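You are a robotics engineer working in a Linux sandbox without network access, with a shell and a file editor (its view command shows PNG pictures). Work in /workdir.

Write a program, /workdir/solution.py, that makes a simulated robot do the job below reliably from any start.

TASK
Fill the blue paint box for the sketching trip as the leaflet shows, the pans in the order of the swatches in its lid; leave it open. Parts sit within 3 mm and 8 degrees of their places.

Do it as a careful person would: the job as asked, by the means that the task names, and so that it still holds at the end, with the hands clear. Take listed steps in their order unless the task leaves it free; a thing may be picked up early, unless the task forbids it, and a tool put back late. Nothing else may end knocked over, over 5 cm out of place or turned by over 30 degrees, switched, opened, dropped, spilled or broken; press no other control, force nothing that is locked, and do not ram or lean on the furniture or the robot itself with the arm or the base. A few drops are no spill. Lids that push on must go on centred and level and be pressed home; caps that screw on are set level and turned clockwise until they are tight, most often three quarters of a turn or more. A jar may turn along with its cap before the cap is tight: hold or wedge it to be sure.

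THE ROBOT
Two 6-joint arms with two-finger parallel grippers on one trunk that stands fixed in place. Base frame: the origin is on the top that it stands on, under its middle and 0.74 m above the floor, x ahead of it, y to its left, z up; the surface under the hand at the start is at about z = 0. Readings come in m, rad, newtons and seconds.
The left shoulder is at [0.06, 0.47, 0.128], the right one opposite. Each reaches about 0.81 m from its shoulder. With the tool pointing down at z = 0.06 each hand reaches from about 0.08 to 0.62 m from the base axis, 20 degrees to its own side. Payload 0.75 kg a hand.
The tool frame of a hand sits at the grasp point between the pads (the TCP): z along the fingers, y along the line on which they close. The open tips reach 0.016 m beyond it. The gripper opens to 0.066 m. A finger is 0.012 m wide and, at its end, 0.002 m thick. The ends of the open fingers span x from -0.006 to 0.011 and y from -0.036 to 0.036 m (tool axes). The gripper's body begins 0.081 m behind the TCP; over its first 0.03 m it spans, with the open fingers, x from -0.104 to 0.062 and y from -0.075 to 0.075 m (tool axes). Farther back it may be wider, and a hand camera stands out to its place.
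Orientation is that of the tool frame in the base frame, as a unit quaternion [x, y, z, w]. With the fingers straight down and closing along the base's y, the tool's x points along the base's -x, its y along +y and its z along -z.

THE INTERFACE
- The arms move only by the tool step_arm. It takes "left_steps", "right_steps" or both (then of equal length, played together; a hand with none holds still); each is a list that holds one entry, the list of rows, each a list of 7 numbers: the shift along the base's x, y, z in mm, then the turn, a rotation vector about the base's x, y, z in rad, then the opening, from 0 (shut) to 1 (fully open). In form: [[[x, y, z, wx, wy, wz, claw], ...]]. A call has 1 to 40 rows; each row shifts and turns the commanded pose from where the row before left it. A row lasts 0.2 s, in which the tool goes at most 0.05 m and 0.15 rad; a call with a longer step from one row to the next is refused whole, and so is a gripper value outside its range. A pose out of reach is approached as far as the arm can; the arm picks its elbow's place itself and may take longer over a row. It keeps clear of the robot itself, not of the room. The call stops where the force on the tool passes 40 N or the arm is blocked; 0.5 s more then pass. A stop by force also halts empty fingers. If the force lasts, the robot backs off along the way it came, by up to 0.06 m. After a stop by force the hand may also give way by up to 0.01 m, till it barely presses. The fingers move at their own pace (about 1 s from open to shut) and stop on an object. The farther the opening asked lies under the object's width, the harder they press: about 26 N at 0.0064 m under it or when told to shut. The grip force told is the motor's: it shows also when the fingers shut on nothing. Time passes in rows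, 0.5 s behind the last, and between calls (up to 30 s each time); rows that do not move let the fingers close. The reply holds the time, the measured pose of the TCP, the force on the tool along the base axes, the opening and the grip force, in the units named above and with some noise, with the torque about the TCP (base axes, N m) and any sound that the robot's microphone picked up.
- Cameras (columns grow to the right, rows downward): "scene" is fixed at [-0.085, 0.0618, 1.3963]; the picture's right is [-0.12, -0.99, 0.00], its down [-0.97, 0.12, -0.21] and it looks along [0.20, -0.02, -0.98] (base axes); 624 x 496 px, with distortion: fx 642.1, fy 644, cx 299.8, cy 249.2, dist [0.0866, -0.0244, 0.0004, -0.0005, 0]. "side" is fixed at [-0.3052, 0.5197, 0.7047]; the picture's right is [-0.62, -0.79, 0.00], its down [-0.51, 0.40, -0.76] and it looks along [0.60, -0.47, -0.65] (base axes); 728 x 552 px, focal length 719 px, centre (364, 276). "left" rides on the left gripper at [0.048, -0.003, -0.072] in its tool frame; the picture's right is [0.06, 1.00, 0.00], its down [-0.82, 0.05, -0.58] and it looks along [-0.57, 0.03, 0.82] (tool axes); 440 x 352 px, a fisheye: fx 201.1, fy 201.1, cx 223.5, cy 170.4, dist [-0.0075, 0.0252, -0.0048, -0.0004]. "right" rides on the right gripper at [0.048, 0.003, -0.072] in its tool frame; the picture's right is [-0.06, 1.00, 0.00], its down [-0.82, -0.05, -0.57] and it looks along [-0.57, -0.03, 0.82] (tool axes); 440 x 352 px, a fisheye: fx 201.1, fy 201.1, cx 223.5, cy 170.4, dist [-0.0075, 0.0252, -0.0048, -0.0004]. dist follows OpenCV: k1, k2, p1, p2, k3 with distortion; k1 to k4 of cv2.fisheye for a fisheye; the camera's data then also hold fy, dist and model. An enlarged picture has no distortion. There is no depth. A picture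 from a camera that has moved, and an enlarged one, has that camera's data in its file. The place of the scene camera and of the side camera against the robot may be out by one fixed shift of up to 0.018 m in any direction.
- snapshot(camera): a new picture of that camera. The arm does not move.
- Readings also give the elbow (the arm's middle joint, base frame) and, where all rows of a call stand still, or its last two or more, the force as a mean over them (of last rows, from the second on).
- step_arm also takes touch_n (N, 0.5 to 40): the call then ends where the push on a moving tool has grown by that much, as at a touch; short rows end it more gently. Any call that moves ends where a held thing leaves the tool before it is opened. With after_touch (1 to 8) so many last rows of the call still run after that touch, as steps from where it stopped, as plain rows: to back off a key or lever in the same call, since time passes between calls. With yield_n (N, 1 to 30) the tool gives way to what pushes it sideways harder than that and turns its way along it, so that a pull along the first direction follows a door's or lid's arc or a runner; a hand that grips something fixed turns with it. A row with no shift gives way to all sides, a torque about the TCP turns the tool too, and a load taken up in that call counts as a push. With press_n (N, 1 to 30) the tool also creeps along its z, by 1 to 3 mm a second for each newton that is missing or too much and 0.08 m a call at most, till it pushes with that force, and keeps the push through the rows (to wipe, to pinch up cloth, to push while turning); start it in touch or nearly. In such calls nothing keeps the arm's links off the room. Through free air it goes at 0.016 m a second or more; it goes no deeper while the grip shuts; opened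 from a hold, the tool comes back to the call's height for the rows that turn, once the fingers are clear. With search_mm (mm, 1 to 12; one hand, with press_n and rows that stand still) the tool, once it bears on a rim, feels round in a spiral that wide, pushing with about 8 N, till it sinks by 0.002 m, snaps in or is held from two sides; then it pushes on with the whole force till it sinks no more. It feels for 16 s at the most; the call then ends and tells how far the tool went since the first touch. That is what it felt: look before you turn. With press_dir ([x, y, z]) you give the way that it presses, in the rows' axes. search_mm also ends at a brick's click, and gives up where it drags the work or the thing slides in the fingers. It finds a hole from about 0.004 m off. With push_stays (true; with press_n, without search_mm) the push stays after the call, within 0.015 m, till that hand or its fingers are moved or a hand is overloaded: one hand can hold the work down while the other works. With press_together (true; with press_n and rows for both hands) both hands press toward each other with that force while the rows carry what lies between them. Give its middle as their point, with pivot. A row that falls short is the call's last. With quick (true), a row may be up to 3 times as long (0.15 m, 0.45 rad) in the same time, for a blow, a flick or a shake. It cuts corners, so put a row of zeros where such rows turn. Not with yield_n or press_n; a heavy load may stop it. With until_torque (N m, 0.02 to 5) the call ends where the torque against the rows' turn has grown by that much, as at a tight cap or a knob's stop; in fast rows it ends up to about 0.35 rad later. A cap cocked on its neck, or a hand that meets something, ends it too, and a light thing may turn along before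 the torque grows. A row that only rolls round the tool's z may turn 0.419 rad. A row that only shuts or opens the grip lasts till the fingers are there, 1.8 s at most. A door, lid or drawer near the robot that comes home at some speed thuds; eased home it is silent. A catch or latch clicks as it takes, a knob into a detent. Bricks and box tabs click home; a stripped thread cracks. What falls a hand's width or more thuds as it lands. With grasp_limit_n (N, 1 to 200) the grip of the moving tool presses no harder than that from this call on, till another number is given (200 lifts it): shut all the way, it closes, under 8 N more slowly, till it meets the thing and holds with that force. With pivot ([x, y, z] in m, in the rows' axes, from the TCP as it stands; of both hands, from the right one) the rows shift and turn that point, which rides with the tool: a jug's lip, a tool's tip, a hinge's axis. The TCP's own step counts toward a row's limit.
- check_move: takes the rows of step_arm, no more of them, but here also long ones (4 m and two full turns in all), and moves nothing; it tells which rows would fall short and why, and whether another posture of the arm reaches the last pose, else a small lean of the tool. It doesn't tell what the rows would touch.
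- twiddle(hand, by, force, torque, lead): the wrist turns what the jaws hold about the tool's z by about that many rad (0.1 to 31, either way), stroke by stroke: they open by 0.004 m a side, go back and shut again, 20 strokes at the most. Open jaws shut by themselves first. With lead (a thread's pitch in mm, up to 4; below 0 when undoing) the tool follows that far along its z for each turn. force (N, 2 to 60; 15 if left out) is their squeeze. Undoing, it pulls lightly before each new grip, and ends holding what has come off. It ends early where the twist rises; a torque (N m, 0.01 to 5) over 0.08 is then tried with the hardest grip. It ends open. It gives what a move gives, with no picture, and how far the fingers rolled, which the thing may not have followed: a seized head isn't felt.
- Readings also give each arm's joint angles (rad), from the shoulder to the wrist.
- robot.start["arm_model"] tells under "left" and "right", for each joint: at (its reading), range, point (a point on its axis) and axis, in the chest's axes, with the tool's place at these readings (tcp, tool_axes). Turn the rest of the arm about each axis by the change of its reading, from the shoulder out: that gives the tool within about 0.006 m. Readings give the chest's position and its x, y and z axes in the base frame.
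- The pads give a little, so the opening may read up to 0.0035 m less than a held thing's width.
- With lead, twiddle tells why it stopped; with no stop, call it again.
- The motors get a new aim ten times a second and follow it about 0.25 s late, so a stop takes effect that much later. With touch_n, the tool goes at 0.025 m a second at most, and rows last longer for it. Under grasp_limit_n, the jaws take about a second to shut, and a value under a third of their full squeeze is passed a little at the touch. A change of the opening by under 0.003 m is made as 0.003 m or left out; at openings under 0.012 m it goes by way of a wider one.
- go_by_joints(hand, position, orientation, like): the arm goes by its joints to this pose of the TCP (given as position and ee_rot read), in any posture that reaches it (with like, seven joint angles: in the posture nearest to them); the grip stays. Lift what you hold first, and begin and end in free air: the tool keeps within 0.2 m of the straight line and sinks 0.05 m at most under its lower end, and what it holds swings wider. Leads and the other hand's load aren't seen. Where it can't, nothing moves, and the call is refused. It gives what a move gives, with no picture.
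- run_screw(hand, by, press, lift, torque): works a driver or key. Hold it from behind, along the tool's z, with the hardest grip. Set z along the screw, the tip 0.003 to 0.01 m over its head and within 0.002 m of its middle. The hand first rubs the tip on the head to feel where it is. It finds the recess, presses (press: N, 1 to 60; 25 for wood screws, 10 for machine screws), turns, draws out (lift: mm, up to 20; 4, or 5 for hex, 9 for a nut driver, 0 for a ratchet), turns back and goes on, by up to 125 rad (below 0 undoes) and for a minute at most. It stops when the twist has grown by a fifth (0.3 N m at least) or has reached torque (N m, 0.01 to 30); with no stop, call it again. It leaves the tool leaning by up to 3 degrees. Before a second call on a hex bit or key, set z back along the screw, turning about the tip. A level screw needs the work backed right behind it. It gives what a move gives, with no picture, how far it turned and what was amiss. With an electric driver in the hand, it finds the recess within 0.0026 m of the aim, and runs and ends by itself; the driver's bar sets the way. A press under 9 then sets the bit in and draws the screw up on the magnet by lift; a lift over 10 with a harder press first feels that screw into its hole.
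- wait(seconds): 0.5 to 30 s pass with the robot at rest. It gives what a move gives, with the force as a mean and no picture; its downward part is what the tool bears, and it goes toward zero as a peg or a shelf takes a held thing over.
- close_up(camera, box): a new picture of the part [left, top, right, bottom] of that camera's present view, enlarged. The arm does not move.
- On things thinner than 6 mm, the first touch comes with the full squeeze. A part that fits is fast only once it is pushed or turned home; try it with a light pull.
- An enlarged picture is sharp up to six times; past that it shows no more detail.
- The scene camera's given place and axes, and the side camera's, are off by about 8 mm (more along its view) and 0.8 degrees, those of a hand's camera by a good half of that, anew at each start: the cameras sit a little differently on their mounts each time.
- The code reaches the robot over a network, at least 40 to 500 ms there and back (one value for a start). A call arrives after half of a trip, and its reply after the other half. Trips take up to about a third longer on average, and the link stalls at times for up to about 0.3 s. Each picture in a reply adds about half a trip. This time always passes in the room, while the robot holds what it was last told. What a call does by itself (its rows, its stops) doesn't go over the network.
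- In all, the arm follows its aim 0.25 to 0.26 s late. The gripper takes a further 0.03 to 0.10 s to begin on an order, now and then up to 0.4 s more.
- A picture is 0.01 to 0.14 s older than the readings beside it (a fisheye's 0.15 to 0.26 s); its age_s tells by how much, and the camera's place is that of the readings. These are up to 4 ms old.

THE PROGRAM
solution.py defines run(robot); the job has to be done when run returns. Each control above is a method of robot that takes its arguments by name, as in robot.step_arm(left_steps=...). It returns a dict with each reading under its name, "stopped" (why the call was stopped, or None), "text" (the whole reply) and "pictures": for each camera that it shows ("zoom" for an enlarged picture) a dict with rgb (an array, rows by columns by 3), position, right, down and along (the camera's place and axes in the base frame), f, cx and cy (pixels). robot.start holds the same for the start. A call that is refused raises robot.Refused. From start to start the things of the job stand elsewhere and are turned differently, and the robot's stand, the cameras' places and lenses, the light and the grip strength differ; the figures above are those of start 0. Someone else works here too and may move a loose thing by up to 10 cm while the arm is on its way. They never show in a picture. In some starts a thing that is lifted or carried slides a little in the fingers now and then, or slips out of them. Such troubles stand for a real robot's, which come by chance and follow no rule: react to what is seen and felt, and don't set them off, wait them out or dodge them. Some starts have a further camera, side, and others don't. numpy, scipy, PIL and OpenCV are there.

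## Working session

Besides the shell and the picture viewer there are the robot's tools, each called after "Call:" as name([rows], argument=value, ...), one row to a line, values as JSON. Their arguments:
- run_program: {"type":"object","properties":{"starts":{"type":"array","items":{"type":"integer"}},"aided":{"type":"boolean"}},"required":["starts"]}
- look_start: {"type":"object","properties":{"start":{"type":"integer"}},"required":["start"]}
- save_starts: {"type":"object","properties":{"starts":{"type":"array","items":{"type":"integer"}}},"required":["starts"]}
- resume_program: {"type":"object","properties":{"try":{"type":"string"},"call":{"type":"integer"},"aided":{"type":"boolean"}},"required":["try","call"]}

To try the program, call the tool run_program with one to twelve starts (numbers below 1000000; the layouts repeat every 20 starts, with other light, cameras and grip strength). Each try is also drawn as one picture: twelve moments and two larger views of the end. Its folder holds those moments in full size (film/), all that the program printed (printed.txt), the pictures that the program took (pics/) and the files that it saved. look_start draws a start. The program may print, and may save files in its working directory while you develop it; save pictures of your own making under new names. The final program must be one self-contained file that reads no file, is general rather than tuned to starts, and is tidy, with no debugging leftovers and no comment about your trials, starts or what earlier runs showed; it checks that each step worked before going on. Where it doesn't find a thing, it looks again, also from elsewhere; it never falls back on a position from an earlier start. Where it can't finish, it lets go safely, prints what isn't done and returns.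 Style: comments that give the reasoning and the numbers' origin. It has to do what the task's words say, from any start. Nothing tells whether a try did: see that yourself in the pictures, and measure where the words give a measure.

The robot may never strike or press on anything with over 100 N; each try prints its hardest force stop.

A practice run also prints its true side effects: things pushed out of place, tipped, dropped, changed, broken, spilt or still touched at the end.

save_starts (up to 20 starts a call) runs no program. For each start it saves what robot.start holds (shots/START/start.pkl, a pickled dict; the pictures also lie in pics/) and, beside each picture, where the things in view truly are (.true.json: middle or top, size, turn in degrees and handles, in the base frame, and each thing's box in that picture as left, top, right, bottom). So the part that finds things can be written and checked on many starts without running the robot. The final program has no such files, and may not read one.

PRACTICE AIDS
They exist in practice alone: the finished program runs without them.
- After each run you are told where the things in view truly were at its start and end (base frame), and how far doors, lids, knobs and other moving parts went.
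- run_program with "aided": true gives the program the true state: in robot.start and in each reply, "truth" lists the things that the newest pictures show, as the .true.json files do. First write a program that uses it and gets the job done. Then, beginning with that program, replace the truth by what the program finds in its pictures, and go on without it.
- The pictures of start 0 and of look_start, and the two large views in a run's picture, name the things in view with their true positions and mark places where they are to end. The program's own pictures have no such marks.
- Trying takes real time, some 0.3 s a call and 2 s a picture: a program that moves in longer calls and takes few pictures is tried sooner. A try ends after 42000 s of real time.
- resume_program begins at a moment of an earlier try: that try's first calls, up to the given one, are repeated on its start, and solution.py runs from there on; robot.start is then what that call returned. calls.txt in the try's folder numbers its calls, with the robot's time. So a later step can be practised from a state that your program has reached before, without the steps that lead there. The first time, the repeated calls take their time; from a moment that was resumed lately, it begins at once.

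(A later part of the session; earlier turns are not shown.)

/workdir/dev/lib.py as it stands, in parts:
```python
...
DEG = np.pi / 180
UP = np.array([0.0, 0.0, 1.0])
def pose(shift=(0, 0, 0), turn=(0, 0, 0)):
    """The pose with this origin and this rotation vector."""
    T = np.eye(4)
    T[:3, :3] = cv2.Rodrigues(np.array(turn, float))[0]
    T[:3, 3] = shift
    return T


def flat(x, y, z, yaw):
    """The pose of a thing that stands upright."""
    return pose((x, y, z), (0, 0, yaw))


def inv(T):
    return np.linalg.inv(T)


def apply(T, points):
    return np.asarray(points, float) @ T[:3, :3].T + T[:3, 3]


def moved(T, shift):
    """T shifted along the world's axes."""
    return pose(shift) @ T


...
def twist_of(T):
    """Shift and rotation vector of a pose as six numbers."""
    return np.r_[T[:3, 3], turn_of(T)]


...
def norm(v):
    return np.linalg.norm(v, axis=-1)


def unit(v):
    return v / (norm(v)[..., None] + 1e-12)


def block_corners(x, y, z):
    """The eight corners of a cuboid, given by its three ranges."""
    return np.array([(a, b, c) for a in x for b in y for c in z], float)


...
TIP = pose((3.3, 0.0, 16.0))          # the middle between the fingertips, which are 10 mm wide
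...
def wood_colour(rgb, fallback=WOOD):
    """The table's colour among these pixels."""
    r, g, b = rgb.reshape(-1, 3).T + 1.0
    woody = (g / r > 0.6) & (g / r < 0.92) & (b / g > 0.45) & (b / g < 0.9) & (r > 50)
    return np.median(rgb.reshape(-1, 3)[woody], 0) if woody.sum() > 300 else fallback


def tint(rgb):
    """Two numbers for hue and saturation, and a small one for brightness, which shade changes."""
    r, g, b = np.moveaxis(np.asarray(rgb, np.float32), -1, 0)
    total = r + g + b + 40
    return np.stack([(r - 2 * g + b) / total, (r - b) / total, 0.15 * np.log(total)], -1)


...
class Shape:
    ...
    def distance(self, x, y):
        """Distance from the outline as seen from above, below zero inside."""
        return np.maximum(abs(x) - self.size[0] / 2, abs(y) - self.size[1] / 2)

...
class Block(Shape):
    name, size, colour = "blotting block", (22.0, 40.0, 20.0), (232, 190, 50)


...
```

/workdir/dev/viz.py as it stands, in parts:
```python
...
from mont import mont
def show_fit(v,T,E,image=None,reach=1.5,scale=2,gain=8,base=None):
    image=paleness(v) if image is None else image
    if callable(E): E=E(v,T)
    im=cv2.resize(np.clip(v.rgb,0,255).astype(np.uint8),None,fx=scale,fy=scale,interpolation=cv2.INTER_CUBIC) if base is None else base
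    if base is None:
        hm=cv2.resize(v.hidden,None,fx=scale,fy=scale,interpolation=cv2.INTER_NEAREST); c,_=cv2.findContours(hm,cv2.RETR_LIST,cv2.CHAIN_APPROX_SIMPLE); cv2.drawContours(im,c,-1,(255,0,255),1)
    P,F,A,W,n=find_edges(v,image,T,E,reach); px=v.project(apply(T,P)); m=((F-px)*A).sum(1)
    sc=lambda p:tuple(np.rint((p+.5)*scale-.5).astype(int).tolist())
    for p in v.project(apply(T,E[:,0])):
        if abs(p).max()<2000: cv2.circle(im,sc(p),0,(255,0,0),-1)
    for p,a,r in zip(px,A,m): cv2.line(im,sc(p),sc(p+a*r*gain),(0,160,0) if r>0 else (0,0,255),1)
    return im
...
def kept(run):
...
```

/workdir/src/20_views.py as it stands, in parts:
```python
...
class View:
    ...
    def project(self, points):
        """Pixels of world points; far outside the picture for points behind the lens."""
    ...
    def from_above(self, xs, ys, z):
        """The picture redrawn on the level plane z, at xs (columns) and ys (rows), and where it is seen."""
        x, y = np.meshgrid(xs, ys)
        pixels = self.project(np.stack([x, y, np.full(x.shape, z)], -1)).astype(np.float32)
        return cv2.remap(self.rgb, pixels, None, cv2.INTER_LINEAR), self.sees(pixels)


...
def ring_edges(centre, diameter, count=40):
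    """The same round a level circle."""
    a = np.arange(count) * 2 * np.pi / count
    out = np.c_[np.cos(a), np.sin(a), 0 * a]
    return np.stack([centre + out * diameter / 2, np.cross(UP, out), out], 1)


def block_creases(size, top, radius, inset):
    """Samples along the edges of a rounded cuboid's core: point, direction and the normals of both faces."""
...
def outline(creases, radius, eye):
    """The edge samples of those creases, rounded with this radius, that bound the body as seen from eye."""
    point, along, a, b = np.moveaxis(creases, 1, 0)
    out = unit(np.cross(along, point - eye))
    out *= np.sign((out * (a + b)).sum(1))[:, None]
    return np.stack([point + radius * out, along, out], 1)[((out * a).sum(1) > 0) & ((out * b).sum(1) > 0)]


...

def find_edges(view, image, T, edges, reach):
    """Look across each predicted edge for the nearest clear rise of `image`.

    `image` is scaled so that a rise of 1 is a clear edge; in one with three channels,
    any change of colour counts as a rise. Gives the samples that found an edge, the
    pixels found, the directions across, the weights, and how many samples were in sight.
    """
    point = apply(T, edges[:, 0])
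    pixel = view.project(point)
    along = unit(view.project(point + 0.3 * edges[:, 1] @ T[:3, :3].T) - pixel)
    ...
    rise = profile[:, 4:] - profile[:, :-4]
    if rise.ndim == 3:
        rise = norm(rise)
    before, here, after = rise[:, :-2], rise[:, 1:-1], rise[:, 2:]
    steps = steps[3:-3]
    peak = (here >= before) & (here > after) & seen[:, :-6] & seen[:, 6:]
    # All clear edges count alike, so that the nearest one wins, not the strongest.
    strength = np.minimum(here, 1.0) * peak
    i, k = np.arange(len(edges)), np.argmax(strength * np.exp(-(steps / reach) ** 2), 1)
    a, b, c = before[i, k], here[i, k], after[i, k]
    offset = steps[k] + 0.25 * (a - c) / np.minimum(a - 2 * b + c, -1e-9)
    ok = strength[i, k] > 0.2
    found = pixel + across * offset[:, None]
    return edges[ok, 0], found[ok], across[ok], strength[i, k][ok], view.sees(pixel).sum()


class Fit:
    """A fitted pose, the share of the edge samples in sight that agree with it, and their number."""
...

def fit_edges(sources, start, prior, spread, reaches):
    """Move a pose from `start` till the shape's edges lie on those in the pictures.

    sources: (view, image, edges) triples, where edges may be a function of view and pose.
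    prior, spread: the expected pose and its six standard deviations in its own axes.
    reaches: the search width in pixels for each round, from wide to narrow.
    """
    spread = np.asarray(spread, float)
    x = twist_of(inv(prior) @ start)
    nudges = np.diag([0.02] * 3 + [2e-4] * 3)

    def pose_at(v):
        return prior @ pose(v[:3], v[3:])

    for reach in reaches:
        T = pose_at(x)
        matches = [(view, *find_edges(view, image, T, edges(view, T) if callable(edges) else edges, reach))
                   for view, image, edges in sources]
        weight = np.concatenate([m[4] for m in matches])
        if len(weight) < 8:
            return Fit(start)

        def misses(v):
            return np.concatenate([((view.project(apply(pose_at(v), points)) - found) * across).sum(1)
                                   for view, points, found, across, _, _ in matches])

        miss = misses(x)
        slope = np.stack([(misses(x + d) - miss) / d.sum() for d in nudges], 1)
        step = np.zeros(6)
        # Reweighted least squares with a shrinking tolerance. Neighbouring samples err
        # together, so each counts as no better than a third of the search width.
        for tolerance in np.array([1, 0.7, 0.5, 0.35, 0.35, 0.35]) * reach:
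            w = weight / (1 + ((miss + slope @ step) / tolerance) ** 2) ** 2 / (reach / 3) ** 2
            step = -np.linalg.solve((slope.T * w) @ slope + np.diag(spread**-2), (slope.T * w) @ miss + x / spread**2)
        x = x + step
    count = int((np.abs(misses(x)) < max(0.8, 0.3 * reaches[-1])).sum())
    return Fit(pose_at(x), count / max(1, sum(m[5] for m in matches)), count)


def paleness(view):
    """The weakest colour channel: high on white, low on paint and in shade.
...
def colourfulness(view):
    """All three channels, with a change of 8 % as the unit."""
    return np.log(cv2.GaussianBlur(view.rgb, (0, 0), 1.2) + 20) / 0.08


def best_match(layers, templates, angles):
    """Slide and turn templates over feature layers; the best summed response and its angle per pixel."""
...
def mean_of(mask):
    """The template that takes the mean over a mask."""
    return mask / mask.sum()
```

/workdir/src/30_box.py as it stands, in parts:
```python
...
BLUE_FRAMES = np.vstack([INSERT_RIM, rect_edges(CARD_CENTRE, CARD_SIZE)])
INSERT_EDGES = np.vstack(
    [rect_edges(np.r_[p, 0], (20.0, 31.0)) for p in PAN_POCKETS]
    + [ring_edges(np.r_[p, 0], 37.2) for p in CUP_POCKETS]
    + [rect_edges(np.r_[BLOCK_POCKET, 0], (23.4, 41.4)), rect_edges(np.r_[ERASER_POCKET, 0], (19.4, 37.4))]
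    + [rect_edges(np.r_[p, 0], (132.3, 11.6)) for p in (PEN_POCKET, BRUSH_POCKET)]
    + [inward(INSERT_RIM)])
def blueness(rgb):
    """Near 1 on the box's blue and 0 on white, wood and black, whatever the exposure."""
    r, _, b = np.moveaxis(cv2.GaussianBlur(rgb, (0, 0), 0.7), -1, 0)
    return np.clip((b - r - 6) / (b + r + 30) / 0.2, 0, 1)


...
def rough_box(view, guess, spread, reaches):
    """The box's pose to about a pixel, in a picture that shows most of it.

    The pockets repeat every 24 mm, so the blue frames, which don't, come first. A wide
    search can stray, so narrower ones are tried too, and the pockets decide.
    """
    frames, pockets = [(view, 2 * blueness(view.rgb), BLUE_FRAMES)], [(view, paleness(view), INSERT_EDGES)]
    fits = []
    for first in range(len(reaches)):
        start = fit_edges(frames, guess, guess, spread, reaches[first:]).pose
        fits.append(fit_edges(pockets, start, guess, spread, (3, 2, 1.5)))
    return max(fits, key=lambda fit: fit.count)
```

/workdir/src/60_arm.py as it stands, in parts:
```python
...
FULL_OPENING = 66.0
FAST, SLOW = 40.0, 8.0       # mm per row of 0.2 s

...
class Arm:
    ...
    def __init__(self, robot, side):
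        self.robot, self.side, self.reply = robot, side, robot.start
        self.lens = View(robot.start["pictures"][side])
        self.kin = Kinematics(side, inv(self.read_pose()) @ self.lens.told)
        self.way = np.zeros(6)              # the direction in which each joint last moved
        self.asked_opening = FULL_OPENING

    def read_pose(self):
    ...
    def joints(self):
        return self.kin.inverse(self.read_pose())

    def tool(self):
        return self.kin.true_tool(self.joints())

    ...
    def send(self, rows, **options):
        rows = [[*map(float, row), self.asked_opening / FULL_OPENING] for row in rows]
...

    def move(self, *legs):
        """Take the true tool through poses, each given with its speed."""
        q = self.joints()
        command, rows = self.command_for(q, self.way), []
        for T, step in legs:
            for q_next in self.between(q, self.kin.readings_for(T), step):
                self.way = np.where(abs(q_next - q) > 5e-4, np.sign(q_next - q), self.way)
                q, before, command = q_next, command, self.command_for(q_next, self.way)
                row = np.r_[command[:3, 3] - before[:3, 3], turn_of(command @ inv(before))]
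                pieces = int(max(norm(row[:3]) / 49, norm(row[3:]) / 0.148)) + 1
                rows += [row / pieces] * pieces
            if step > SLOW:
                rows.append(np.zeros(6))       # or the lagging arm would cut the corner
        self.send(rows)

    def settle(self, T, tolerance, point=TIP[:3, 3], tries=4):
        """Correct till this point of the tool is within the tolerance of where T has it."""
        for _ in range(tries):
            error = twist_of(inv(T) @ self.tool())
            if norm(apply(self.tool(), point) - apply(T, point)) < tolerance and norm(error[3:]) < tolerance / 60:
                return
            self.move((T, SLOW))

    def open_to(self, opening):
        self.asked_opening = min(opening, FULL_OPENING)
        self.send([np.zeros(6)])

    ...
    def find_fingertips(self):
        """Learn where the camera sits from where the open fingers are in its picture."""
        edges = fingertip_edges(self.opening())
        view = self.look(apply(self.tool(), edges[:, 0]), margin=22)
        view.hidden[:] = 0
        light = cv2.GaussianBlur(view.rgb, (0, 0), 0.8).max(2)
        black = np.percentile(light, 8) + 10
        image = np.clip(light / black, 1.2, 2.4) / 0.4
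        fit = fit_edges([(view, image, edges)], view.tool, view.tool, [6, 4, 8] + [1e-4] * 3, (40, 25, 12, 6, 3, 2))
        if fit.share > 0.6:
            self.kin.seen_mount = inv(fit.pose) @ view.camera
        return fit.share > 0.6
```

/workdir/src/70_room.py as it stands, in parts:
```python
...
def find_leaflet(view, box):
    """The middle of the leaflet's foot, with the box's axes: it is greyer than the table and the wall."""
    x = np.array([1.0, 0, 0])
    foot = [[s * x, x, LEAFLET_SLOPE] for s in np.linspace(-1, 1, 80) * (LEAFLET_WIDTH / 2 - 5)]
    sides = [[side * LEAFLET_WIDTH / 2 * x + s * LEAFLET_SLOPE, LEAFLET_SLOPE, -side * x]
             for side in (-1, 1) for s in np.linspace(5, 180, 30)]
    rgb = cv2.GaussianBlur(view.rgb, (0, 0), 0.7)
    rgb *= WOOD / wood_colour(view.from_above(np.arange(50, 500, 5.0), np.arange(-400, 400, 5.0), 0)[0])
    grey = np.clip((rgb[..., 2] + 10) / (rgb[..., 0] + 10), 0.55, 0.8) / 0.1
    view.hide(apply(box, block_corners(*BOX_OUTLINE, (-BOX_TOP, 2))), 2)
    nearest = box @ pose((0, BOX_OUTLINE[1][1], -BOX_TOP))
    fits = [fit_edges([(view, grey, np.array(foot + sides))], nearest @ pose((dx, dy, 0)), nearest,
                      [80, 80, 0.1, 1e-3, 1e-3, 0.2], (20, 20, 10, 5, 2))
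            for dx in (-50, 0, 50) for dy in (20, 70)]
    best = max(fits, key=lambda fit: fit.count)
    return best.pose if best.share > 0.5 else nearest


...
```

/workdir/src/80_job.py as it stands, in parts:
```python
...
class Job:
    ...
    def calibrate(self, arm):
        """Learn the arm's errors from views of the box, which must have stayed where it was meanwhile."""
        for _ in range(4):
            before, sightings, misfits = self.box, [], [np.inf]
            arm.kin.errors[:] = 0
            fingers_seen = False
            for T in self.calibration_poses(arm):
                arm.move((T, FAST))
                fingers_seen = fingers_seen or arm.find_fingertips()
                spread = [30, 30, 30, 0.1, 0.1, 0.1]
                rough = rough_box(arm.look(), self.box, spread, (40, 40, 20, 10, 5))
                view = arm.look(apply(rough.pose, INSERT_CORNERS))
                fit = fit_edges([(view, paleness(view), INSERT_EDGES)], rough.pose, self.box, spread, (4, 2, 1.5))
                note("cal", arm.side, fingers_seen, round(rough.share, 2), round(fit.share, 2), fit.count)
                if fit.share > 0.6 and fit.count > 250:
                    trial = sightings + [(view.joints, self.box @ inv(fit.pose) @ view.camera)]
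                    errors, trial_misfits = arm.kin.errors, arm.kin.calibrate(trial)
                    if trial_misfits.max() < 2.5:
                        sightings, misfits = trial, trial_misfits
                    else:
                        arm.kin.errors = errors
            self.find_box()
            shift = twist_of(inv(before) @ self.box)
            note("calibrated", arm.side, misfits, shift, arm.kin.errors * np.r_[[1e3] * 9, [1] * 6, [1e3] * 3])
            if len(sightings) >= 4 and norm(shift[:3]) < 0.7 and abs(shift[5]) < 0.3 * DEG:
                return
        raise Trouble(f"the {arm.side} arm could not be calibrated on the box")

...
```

View /workdir/dev/m.png

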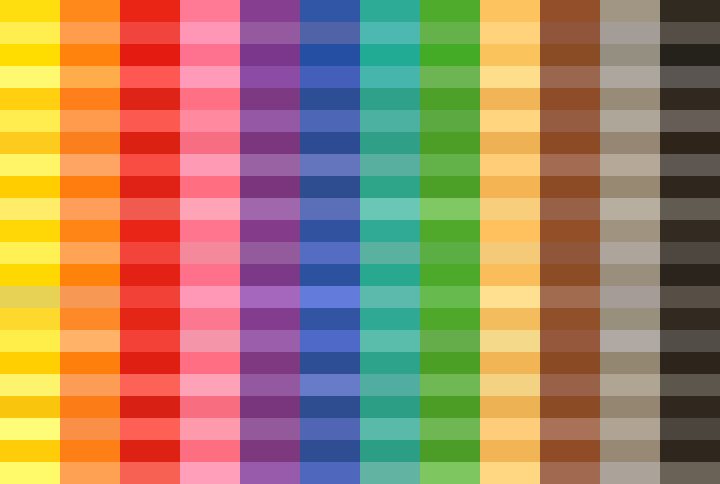

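```bash
cd /workdir && python3 - <<'E'
p='src/20_views.py'; s=open(p).read()
s=s.replace('def find_edges(view, image, T, edges, reach):\n    """Look across each predicted edge for the nearest clear rise of `image`.',
 'def find_edges(view, image, T, edges, reach, innermost=False):\n    """Look across each predicted edge for the nearest, or the innermost, clear rise of `image`.')
s=s.replace("""    i, k = np.arange(len(edges)), np.argmax(strength * np.exp(-(steps / reach) ** 2), 1)
""","""    if innermost:
        strength *= np.cumsum(strength == 1, 1) - (strength == 1) == 0
        i, k = np.arange(len(edges)), np.argmax(strength, 1)
    else:
        i, k = np.arange(len(edges)), np.argmax(strength * np.exp(-(steps / reach) ** 2), 1)
""")
s=s.replace("def fit_edges(sources, start, prior, spread, reaches):","def fit_edges(view, image, edges, start, prior, spread, reaches, innermost=False):")
s=s.replace("""the shape's edges lie on those in the pictures.

    sources: (view, image, edges) triples, where edges may be a function of view and pose.
""","""the shape's edges lie on those in the picture.

    edges: the samples, or a function that gives them for the camera's place in the shape's frame.
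""")
a=s.index("        matches = [(view, *find_edges"); b=s.index("        miss = misses(x)")
s=s[:a]+"""        samples = edges(apply(inv(T), view.camera[:3, 3])) if callable(edges) else edges
        points, found, across, weight, in_sight = find_edges(view, image, T, samples, reach, innermost)
        if len(weight) < 8:
            return Fit(start)

        def misses(v):
            return ((view.project(apply(pose_at(v), points)) - found) * across).sum(1)

"""+s[b:]
s=s.replace("count / max(1, sum(m[5] for m in matches))","count / max(1, in_sight)")
open(p,'w').write(s)

p='src/30_box.py'; s=open(p).read()
a=s.index("    frames, pockets = ")
s=s[:a]+"""    blue, pale, fits = 2 * blueness(view.rgb), paleness(view), []
    for first in range(len(reaches)):
        start = fit_edges(view, blue, BLUE_FRAMES, guess, guess, spread, reaches[first:]).pose
        fits.append(fit_edges(view, pale, INSERT_EDGES, start, guess, spread, (3, 2, 1.5)))
    return max(fits, key=lambda fit: fit.count)
"""
open(p,'w').write(s)

p='src/70_room.py'; s=open(p).read()
s=s.replace("fit_edges([(view, grey, np.array(foot + sides))], nearest","fit_edges(view, grey, np.array(foot + sides), nearest")
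open(p,'w').write(s)
p='src/60_arm.py'; s=open(p).read()
s=s.replace("fit_edges([(view, image, edges)], view.tool","fit_edges(view, image, edges, view.tool")
s=s.replace("""        self.asked_opening = FULL_OPENING
""","""        self.goal = self.joints()           # where the last move should have ended
        self.asked_opening = FULL_OPENING
""")
s=s.replace('''    def move(self, *legs):
        """Take the true tool through poses, each given with its speed."""
        q = self.joints()
''','''    def move(self, *legs, touching=False):
        """Take the true tool through poses, each given with its speed.

        While it touches something, it goes on from its last goal, so that the push doesn't pile up.
        """
        q = self.goal if touching else self.joints()
''')
s=s.replace("""        self.send(rows)

""","""        self.goal = q
        self.send(rows)

""")
a=s.index("    def settle"); b=s.index("    def open_to")
s=s[:a]+'''    def miss(self, T):
        """How far the fingertips are from where T has them."""
        return (self.tool() @ TIP - T @ TIP)[:3, 3]

    def descend(self, T, heights):
        """Come down over T in stages. Joints that keep turning one way follow best, and each stage corrects the last."""
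        for height in heights:
            self.move((moved(T, UP * height), CREEP))

'''+s[b:]
s=s.replace("FAST, SLOW = 40.0, 8.0       # mm per row of 0.2 s","FAST, SLOW, CREEP = 40.0, 10.0, 4.0       # mm per row of 0.2 s")
open(p,'w').write(s)
E
cat > src/50_parts.py <<'E'
# ---------------------------------------------------------------------------
# The parts. A part's frame lies in the middle of its underside and has the
# box's axes once the part is in its place. Sizes and colours were measured in
# enlarged pictures.
# ---------------------------------------------------------------------------

WOOD = np.array([185.0, 142.0, 97.0])       # the table; pictures are balanced so that it has this colour
PATCH = block_corners(np.linspace(-4, 4, 5), np.linspace(-6, 6, 7), (0,))


def wood_colour(rgb):
    """The table's colour among these pixels."""
    r, g, b = rgb.reshape(-1, 3).T + 1.0
    woody = (g / r > 0.6) & (g / r < 0.92) & (b / g > 0.45) & (b / g < 0.9) & (r > 50)
    return np.median(rgb.reshape(-1, 3)[woody], 0) if woody.sum() > 300 else WOOD


def tint(rgb):
    """Two numbers for hue and saturation, and a small one for brightness, which shade changes."""
    r, g, b = np.moveaxis(np.asarray(rgb, np.float32), -1, 0)
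    total = r + g + b + 40
    return np.stack([(r - 2 * g + b) / total, (r - b) / total, 0.15 * np.log(total)], -1)


def likeness(rgb, colour):
    """1 where the picture has this colour, falling to 0 where it is as far from it as the table."""
    return np.clip(1 - norm(tint(rgb) - tint(colour)) / norm(tint(WOOD) - tint(colour)), 0, 1)


def paint_mismatch(seen, swatch):
    """How unlike a swatch a paint looks. Paint is glossy, which adds up to 15 % of white light."""
    light = (np.asarray(swatch) / 255) ** 2.2 + np.linspace(0, 0.15, 7)[:, None] * (1, 1, 1.15)
    return norm(tint(np.minimum(255 * light ** (1 / 2.2), 265)) - tint(seen)).min()


class Shape:
    """A kind of part: how it is found, measured, gripped and put in. By default a cuboid of one colour."""

    name, size, colour = "", None, None
    period = np.pi          # it looks the same when turned by this
    rest_height = 0.0       # of its underside, where it lies ready
    depth = 6.0             # of its pocket
    tip_height = 6.0        # of the fingertips on it: about level with the insert once it is in
    force = 12.0            # N
    least_score = 0.4       # for a find from above
    cell = 1.6              # mm per pixel of the top view in which it is sought
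    innermost = True        # it has no edges inside its outline
    starts = [(0, 0, 0)]    # shifts from which its outline is sought

    def distance(self, x, y):
        """Distance from the outline as seen from above, below zero inside."""
        return np.maximum(abs(x) - self.size[0] / 2, abs(y) - self.size[1] / 2)

    def corners(self, margin=0.0):
        x, y, z = self.size
        return block_corners((-x / 2 - margin, x / 2 + margin), (-y / 2 - margin, y / 2 + margin), (0, z))

    def foot(self):
        """Points round its underside."""
        return self.corners()[::2]

    def pattern(self, rgb, x, y):
        """Feature layers of a top view, and their templates."""
        d = self.distance(x, y)
        return [likeness(rgb, self.colour)], [mean_of(d < -1) - mean_of((d > 2) & (d < 9))]

    def image(self, view):
        """What rises at its outline. Green against red and blue is the same on wood, white and black."""
        own = tint(self.colour)[0]
        return -np.sign(own) * tint(cv2.GaussianBlur(view.rgb, (0, 0), 1.4))[..., 0] / 0.025

    def edges(self, eye, width):
        """Its outline as seen from eye, when it is this wide between the fingers."""
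        size = (self.size[0], min(width, self.size[1]), self.size[2])
        return outline(block_creases(size, size[2], 1.9, 1.0), 1.9, eye)

    def measure(self, view, guess, spread, width=np.inf):
        """Its pose in a close view, where the guess is good to about 4 mm."""
        image = self.image(view)
        scale = view.focal[0] / norm(view.camera[:3, 3] - guess[:3, 3])
        widest = scale * (6 if self.innermost else 2)
        fits = [fit_edges(view, image, lambda eye: self.edges(eye, width), guess @ pose(shift), guess, spread,
                          [*np.geomspace(max(widest, 5), 4, 5), 3], self.innermost) for shift in self.starts]
        return max(fits, key=lambda fit: fit.count)

    def grips(self):
        """Where along its x the fingers may close on it, with the tool's yaw: across its length."""
        return [(0.0, 0.0), (0.0, np.pi)]

    def alike(self):
        """The turns after which it fits its pocket all the same."""
        return [0.0, np.pi]

    def low_corners(self):
        """Which corner may lead the way into the pocket."""
        return [(-1, 1), (-1, -1), (1, 1), (1, -1)]

    def slope(self):
        """Its tilt on the way in, along x and y: 2.2 mm across each side, which still leaves it room in the pocket."""
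        return 2.2 / np.array(self.size[:2])


class Pan(Shape):
    name, size, cell, tip_height = "pan", (19.0, 30.0, 12.0), 0.8, 5.5
    paint = block_creases((17.25, 28.05, 0.6), 12.0, 0.0, 2.0)

    def pattern(self, rgb, x, y):
        # Whatever the paint, a thin white rim runs round it.
        pale = np.log(rgb.min(2) + 30)
        ridge = np.minimum(cv2.morphologyEx(pale, cv2.MORPH_TOPHAT, np.ones((5, 5))), 0.3) / 0.3
        d = self.distance(x, y) + 0.5
        return [ridge], [mean_of(abs(d) < 0.6) - mean_of((abs(d) > 2) & (abs(d) < 5))]

    def image(self, view):
        return np.log(cv2.GaussianBlur(view.rgb, (0, 0), 1.2).min(2) + 30) / 0.06

    def edges(self, eye, width):
        # The paint's border shows against the rim, whatever lies behind the pan.
        return outline(self.paint, 0.0, eye)


class Cup(Shape):
    name, size, colour, period, cell = "cup", (36.0, 36.0, 22.0), (125, 127, 125), 0.0, 0.8
    depth, tip_height, force, least_score = 12.0, 12.0, 8.0, 0.5
    innermost, starts = False, block_corners((-3, 0, 3), (-3, 0, 3), (0,))
    rim = np.vstack([ring_edges(UP * 22, diameter, 60) for diameter in (36.0, 31.3)])

    def distance(self, x, y):
        return np.hypot(x, y) - self.size[0] / 2

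    def foot(self):
        return ring_edges(np.zeros(3), self.size[0], 16)[:, 0]

    def pattern(self, rgb, x, y):
        # A grey disc with a light rim.
        d = self.distance(x, y)
        pale = np.log(rgb.min(2) + 30)
        ridge = np.minimum(cv2.morphologyEx(pale, cv2.MORPH_TOPHAT, np.ones((7, 7))), 0.2) / 0.2
        return ([likeness(rgb, self.colour), ridge],
                [(mean_of(d < -1) - mean_of((d > 4) & (d < 12))) / 2,
                 (mean_of(abs(d + 1) < 0.8) - mean_of(abs(abs(d + 1) - 4) < 1.5)) / 2])

    def image(self, view):
        return colourfulness(view)

    def edges(self, eye, width):
        return self.rim

    def grips(self):
        return [(0.0, yaw) for yaw in np.arange(0, 360, 30) * DEG]

    def alike(self):
        return np.arange(0, 360, 30) * DEG


class Block(Shape):
    name, size, colour = "blotting block", (22.0, 40.0, 20.0), (232, 190, 50)
    depth, tip_height, force, least_score = 11.0, 10.0, 6.0, 0.5


class Eraser(Shape):
    name, size, colour, least_score = "eraser", (18.0, 36.0, 14.0), (235, 140, 125), 0.3


class Pen(Shape):
    name, size, colour, period = "pen", (130.0, 9.8, 9.8), (42, 40, 38), 2 * np.pi
    rest_height, depth, tip_height, force = 8.0, 4.5, 2.0, 20.0
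    mark_colour, mark_span, mark_borders = (230, 115, 30), (23.0, 28.0), (24.6, 27.6)
    innermost, starts = False, block_corners((-4, -2, 0, 2, 4), (-2.5, 0, 2.5), (0,))

    def pattern(self, rgb, x, y):
        # A thin bar, with a mark of another colour that tells its ends apart.
        bar = self.distance(x, y) < -1.5
        mark = bar & (x > self.mark_span[0]) & (x < self.mark_span[1])
        body = bar & ~mark
        flanks = (abs(abs(y) - 11) < 3.5) & (abs(x) < self.size[0] / 2)
        beyond = (abs(abs(x) - self.size[0] / 2 - 7) < 5) & (abs(y) < 4)
        return ([likeness(rgb, self.colour), likeness(rgb, self.mark_colour)],
                [0.85 * mean_of(body) - 0.7 * mean_of(flanks) - 0.15 * mean_of(beyond),
                 0.15 * (mean_of(mark) - mean_of(body))])

    def image(self, view):
        return colourfulness(view)

    def edges(self, eye, width):
        # Its two sides, its rounded ends, and the borders of its mark where they face the camera.
        x, y = np.eye(3)[:2]
        radius, rounding = self.size[1] / 2, 2.0
        out = np.roll(ring_edges(np.zeros(3), 2.0, 36)[:, 0], 1, 1)
        round_it, along = np.cross(x, out), np.broadcast_to(x, out.shape)
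        sides = np.array([[s * x, x, k * y, k * y] for s in np.linspace(-60, 60, 50) for k in (-1, 1)])
        ends = np.vstack([np.stack([k * (self.size[0] / 2 - rounding) * x + (radius - rounding) * out,
                                    round_it, out, k * along], 1) for k in (-1, 1)])
        eye = eye - UP * radius
        facing = out @ unit(eye * (0, 1, 1)) > 0.45
        marks = [np.stack([s * x + radius * out, round_it, along], 1)[facing] for s in self.mark_borders]
        edges = np.vstack([outline(sides, radius, eye), outline(ends, rounding, eye), *marks])
        edges[:, 0] += UP * radius
        return edges

    def grips(self):
        # Its middle lies sunk in a rest 70 mm wide, so it is taken near an end, with the camera looking along it.
        return [(50.0, np.pi), (-50.0, 0.0)]

    def alike(self):
        return [0.0]

    def low_corners(self):
        # Being round, it finds the middle of its groove by itself.
        return [(-1, 0), (1, 0)]

    def slope(self):
        return np.array([3.0 / self.size[0], 0.0])


class Brush(Pen):
    name, colour = "brush", (45, 95, 62)
    mark_colour, mark_span, mark_borders = (165, 122, 38), (2.1, 65.0), (2.1,)


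PAN, CUP, BLOCK, ERASER, PEN, BRUSH = SHAPES = Pan(), Cup(), Block(), Eraser(), Pen(), Brush()


class Find:
    """Something on the table that looks like a part."""

    def __init__(self, shape, T, score, colour):
        self.shape, self.pose, self.score, self.colour = shape, T, score, colour


def spot(view, shapes, centre, radius):
    """Look for these shapes round a point of the table."""
    finds = []
    for shape in shapes:
        cell = shape.cell
        xs, ys = (np.arange(c - radius, c + radius, cell) for c in centre[:2])
        rgb, seen = view.from_above(xs, ys, shape.rest_height + shape.size[2])
        if not seen.any():
            continue
        rgb = rgb * (WOOD / wood_colour(rgb[seen][::7])).astype(np.float32)
        rgb[~seen] = WOOD
        span = np.hypot(*shape.size[:2])
        half = int((span / 2 + 14) / cell)
        x, y = np.meshgrid(*[np.arange(-half, half + 1) * cell] * 2)
        # From one angle to the next, the far corner moves by two cells.
        score, angle = best_match(*shape.pattern(rgb, x, y), np.arange(0, shape.period + 1e-6, 4 * cell / span))
        peaks = (score == cv2.dilate(score, np.ones((half, half)))) & (score > shape.least_score) & seen
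        for i, j in zip(*np.nonzero(peaks)):
            colour = np.median(rgb[max(i - 6, 0):i + 7, max(j - 6, 0):j + 7].reshape(-1, 3), 0)
            finds.append(Find(shape, flat(xs[j], ys[i], shape.rest_height, angle[i, j]), score[i, j], colour))
    return finds
E
sed -i 's/^PAN, CUP, BLOCK, ERASER, PEN, BRUSH = SHAPES.*$//; s/fit_edges(\[(view, paleness(view), INSERT_EDGES)\], /fit_edges(view, paleness(view), INSERT_EDGES, /' src/80_job.py
python3 build.py; cd dev
python3 - <<'E'
s=open('viz.py').read()
s=s.replace("def show_fit(v,T,E,image=None,reach=1.5,scale=2,gain=8,base=None):","def show_fit(v,T,E,image=None,reach=1.5,scale=2,gain=8,base=None):")
s=s.replace("if callable(E): E=E(v,T)","if callable(E): E=E(apply(inv(T),v.camera[:3,3]))")
open('viz.py','w').write(s)
E
cat > t21.py <<'E'
from viz import *
import time
np.set_printoptions(precision=2,suppress=True,linewidth=200)
S={s.name:s for s in SHAPES}
for k in kept('009_start1')+kept('009_start3'):
    v=k['view']; T=k['T'].copy(); sh=S[k['name']]
    if k['tag']=='down': continue
    if sh.period>4: T[2,3]=8
    else: v.hidden[:]=0
    t=time.time(); f=sh.measure(v,T,[4,4,3,.01,.01,.1] if k['tag']=='hover' else [3,3,3,.02,.05,.05],k.get('opening',99)+.5)
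    print(sh.name,k['tag'],round(f.share,2),f.count,twist_of(inv(T)@f.pose)*[1,1,1,57,57,57],round(time.time()-t,2))
E
python3 t21.py
```

```text
pan hover 1.0 90 [ 2.07  1.44 -0.9   0.09  0.15  0.59] 0.02
pan held 1.0 90 [ 2.5  -2.07 -0.83  0.09  0.04  0.26] 0.02
pan hover 1.0 90 [-0.13 -1.96 -1.86  0.13  0.15 -0.19] 0.01
pan held 1.0 90 [-0.02 -1.21 -0.39  0.02  0.34 -0.13] 0.01
pan hover 1.0 90 [ 1.66 -1.11  0.43 -0.1   0.62  1.09] 0.01
pan held 0.98 88 [ 2.1  -0.33  1.06 -0.18  0.54  0.4 ] 0.01
cup hover 0.98 117 [ 0.23 -0.53 -0.95  0.02  0.22 -0.  ] 0.05
cup held 0.88 106 [-0.15 -1.36 -1.01  0.13  0.27 -0.  ] 0.05
blotting block hover 0.91 127 [ 0.88  2.17 -1.16 -0.31  0.33 -1.1 ] 0.03
blotting block held 0.8 103 [ 1.46 -0.01 -1.01  0.68  0.06 -0.03] 0.02
eraser hover 1.0 112 [-0.97  0.13 -0.49 -0.13  0.06 -3.41] 0.02
eraser held 0.86 95 [-0.64  0.62 -0.78  0.   -0.35 -3.57] 0.02
pen hover 0.73 118 [-0.23  1.03  0.64  0.01 -0.31 -0.25] 0.14
pen hover 0.91 73 [-0.45  1.41 -0.17 -0.    0.05  0.26] 0.13
brush hover 0.67 100 [-1.84  0.44  1.34  0.   -0.73 -0.42] 0.13
brush hover 0.94 48 [-2.21  0.38  1.86 -0.   -0.1  -0.08] 0.13
pan hover 1.0 90 [ 0.25 -1.6   0.75  0.03  0.46 -2.36] 0.01
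pan held 1.0 90 [-0.34 -0.55  0.92  0.01  0.46 -1.12] 0.01
cup hover 0.98 118 [ 0.63 -0.75 -0.17  0.    0.08  0.  ] 0.05
cup held 0.88 105 [ 0.95 -0.09 -0.64  0.06  0.14 -0.  ] 0.05
blotting block hover 0.96 135 [-0.18 -1.56  0.66  0.32  0.6  -0.6 ] 0.02
blotting block held 0.76 97 [-0.07  1.13 -0.9  -0.05  1.31  0.25] 0.02
eraser hover 1.0 112 [-0.52 -0.44  0.35 -0.04 -0.31  2.77] 0.02
eraser held 0.78 86 [-0.37  1.76  0.25 -0.62  2.58  2.08] 0.02
pen hover 0.84 97 [ 0.7   1.72  0.97 -0.    0.69 -1.07] 0.14
pen hover 0.82 131 [-1.57  0.09 -3.82 -0.    0.02 -1.52] 0.14
brush hover 0.8 82 [ 2.58  1.54  0.61 -0.   -0.03 -1.05] 0.13
brush hover 0.79 114 [ 2.31  1.25  0.39 -0.   -0.28 -1.18] 0.13
```

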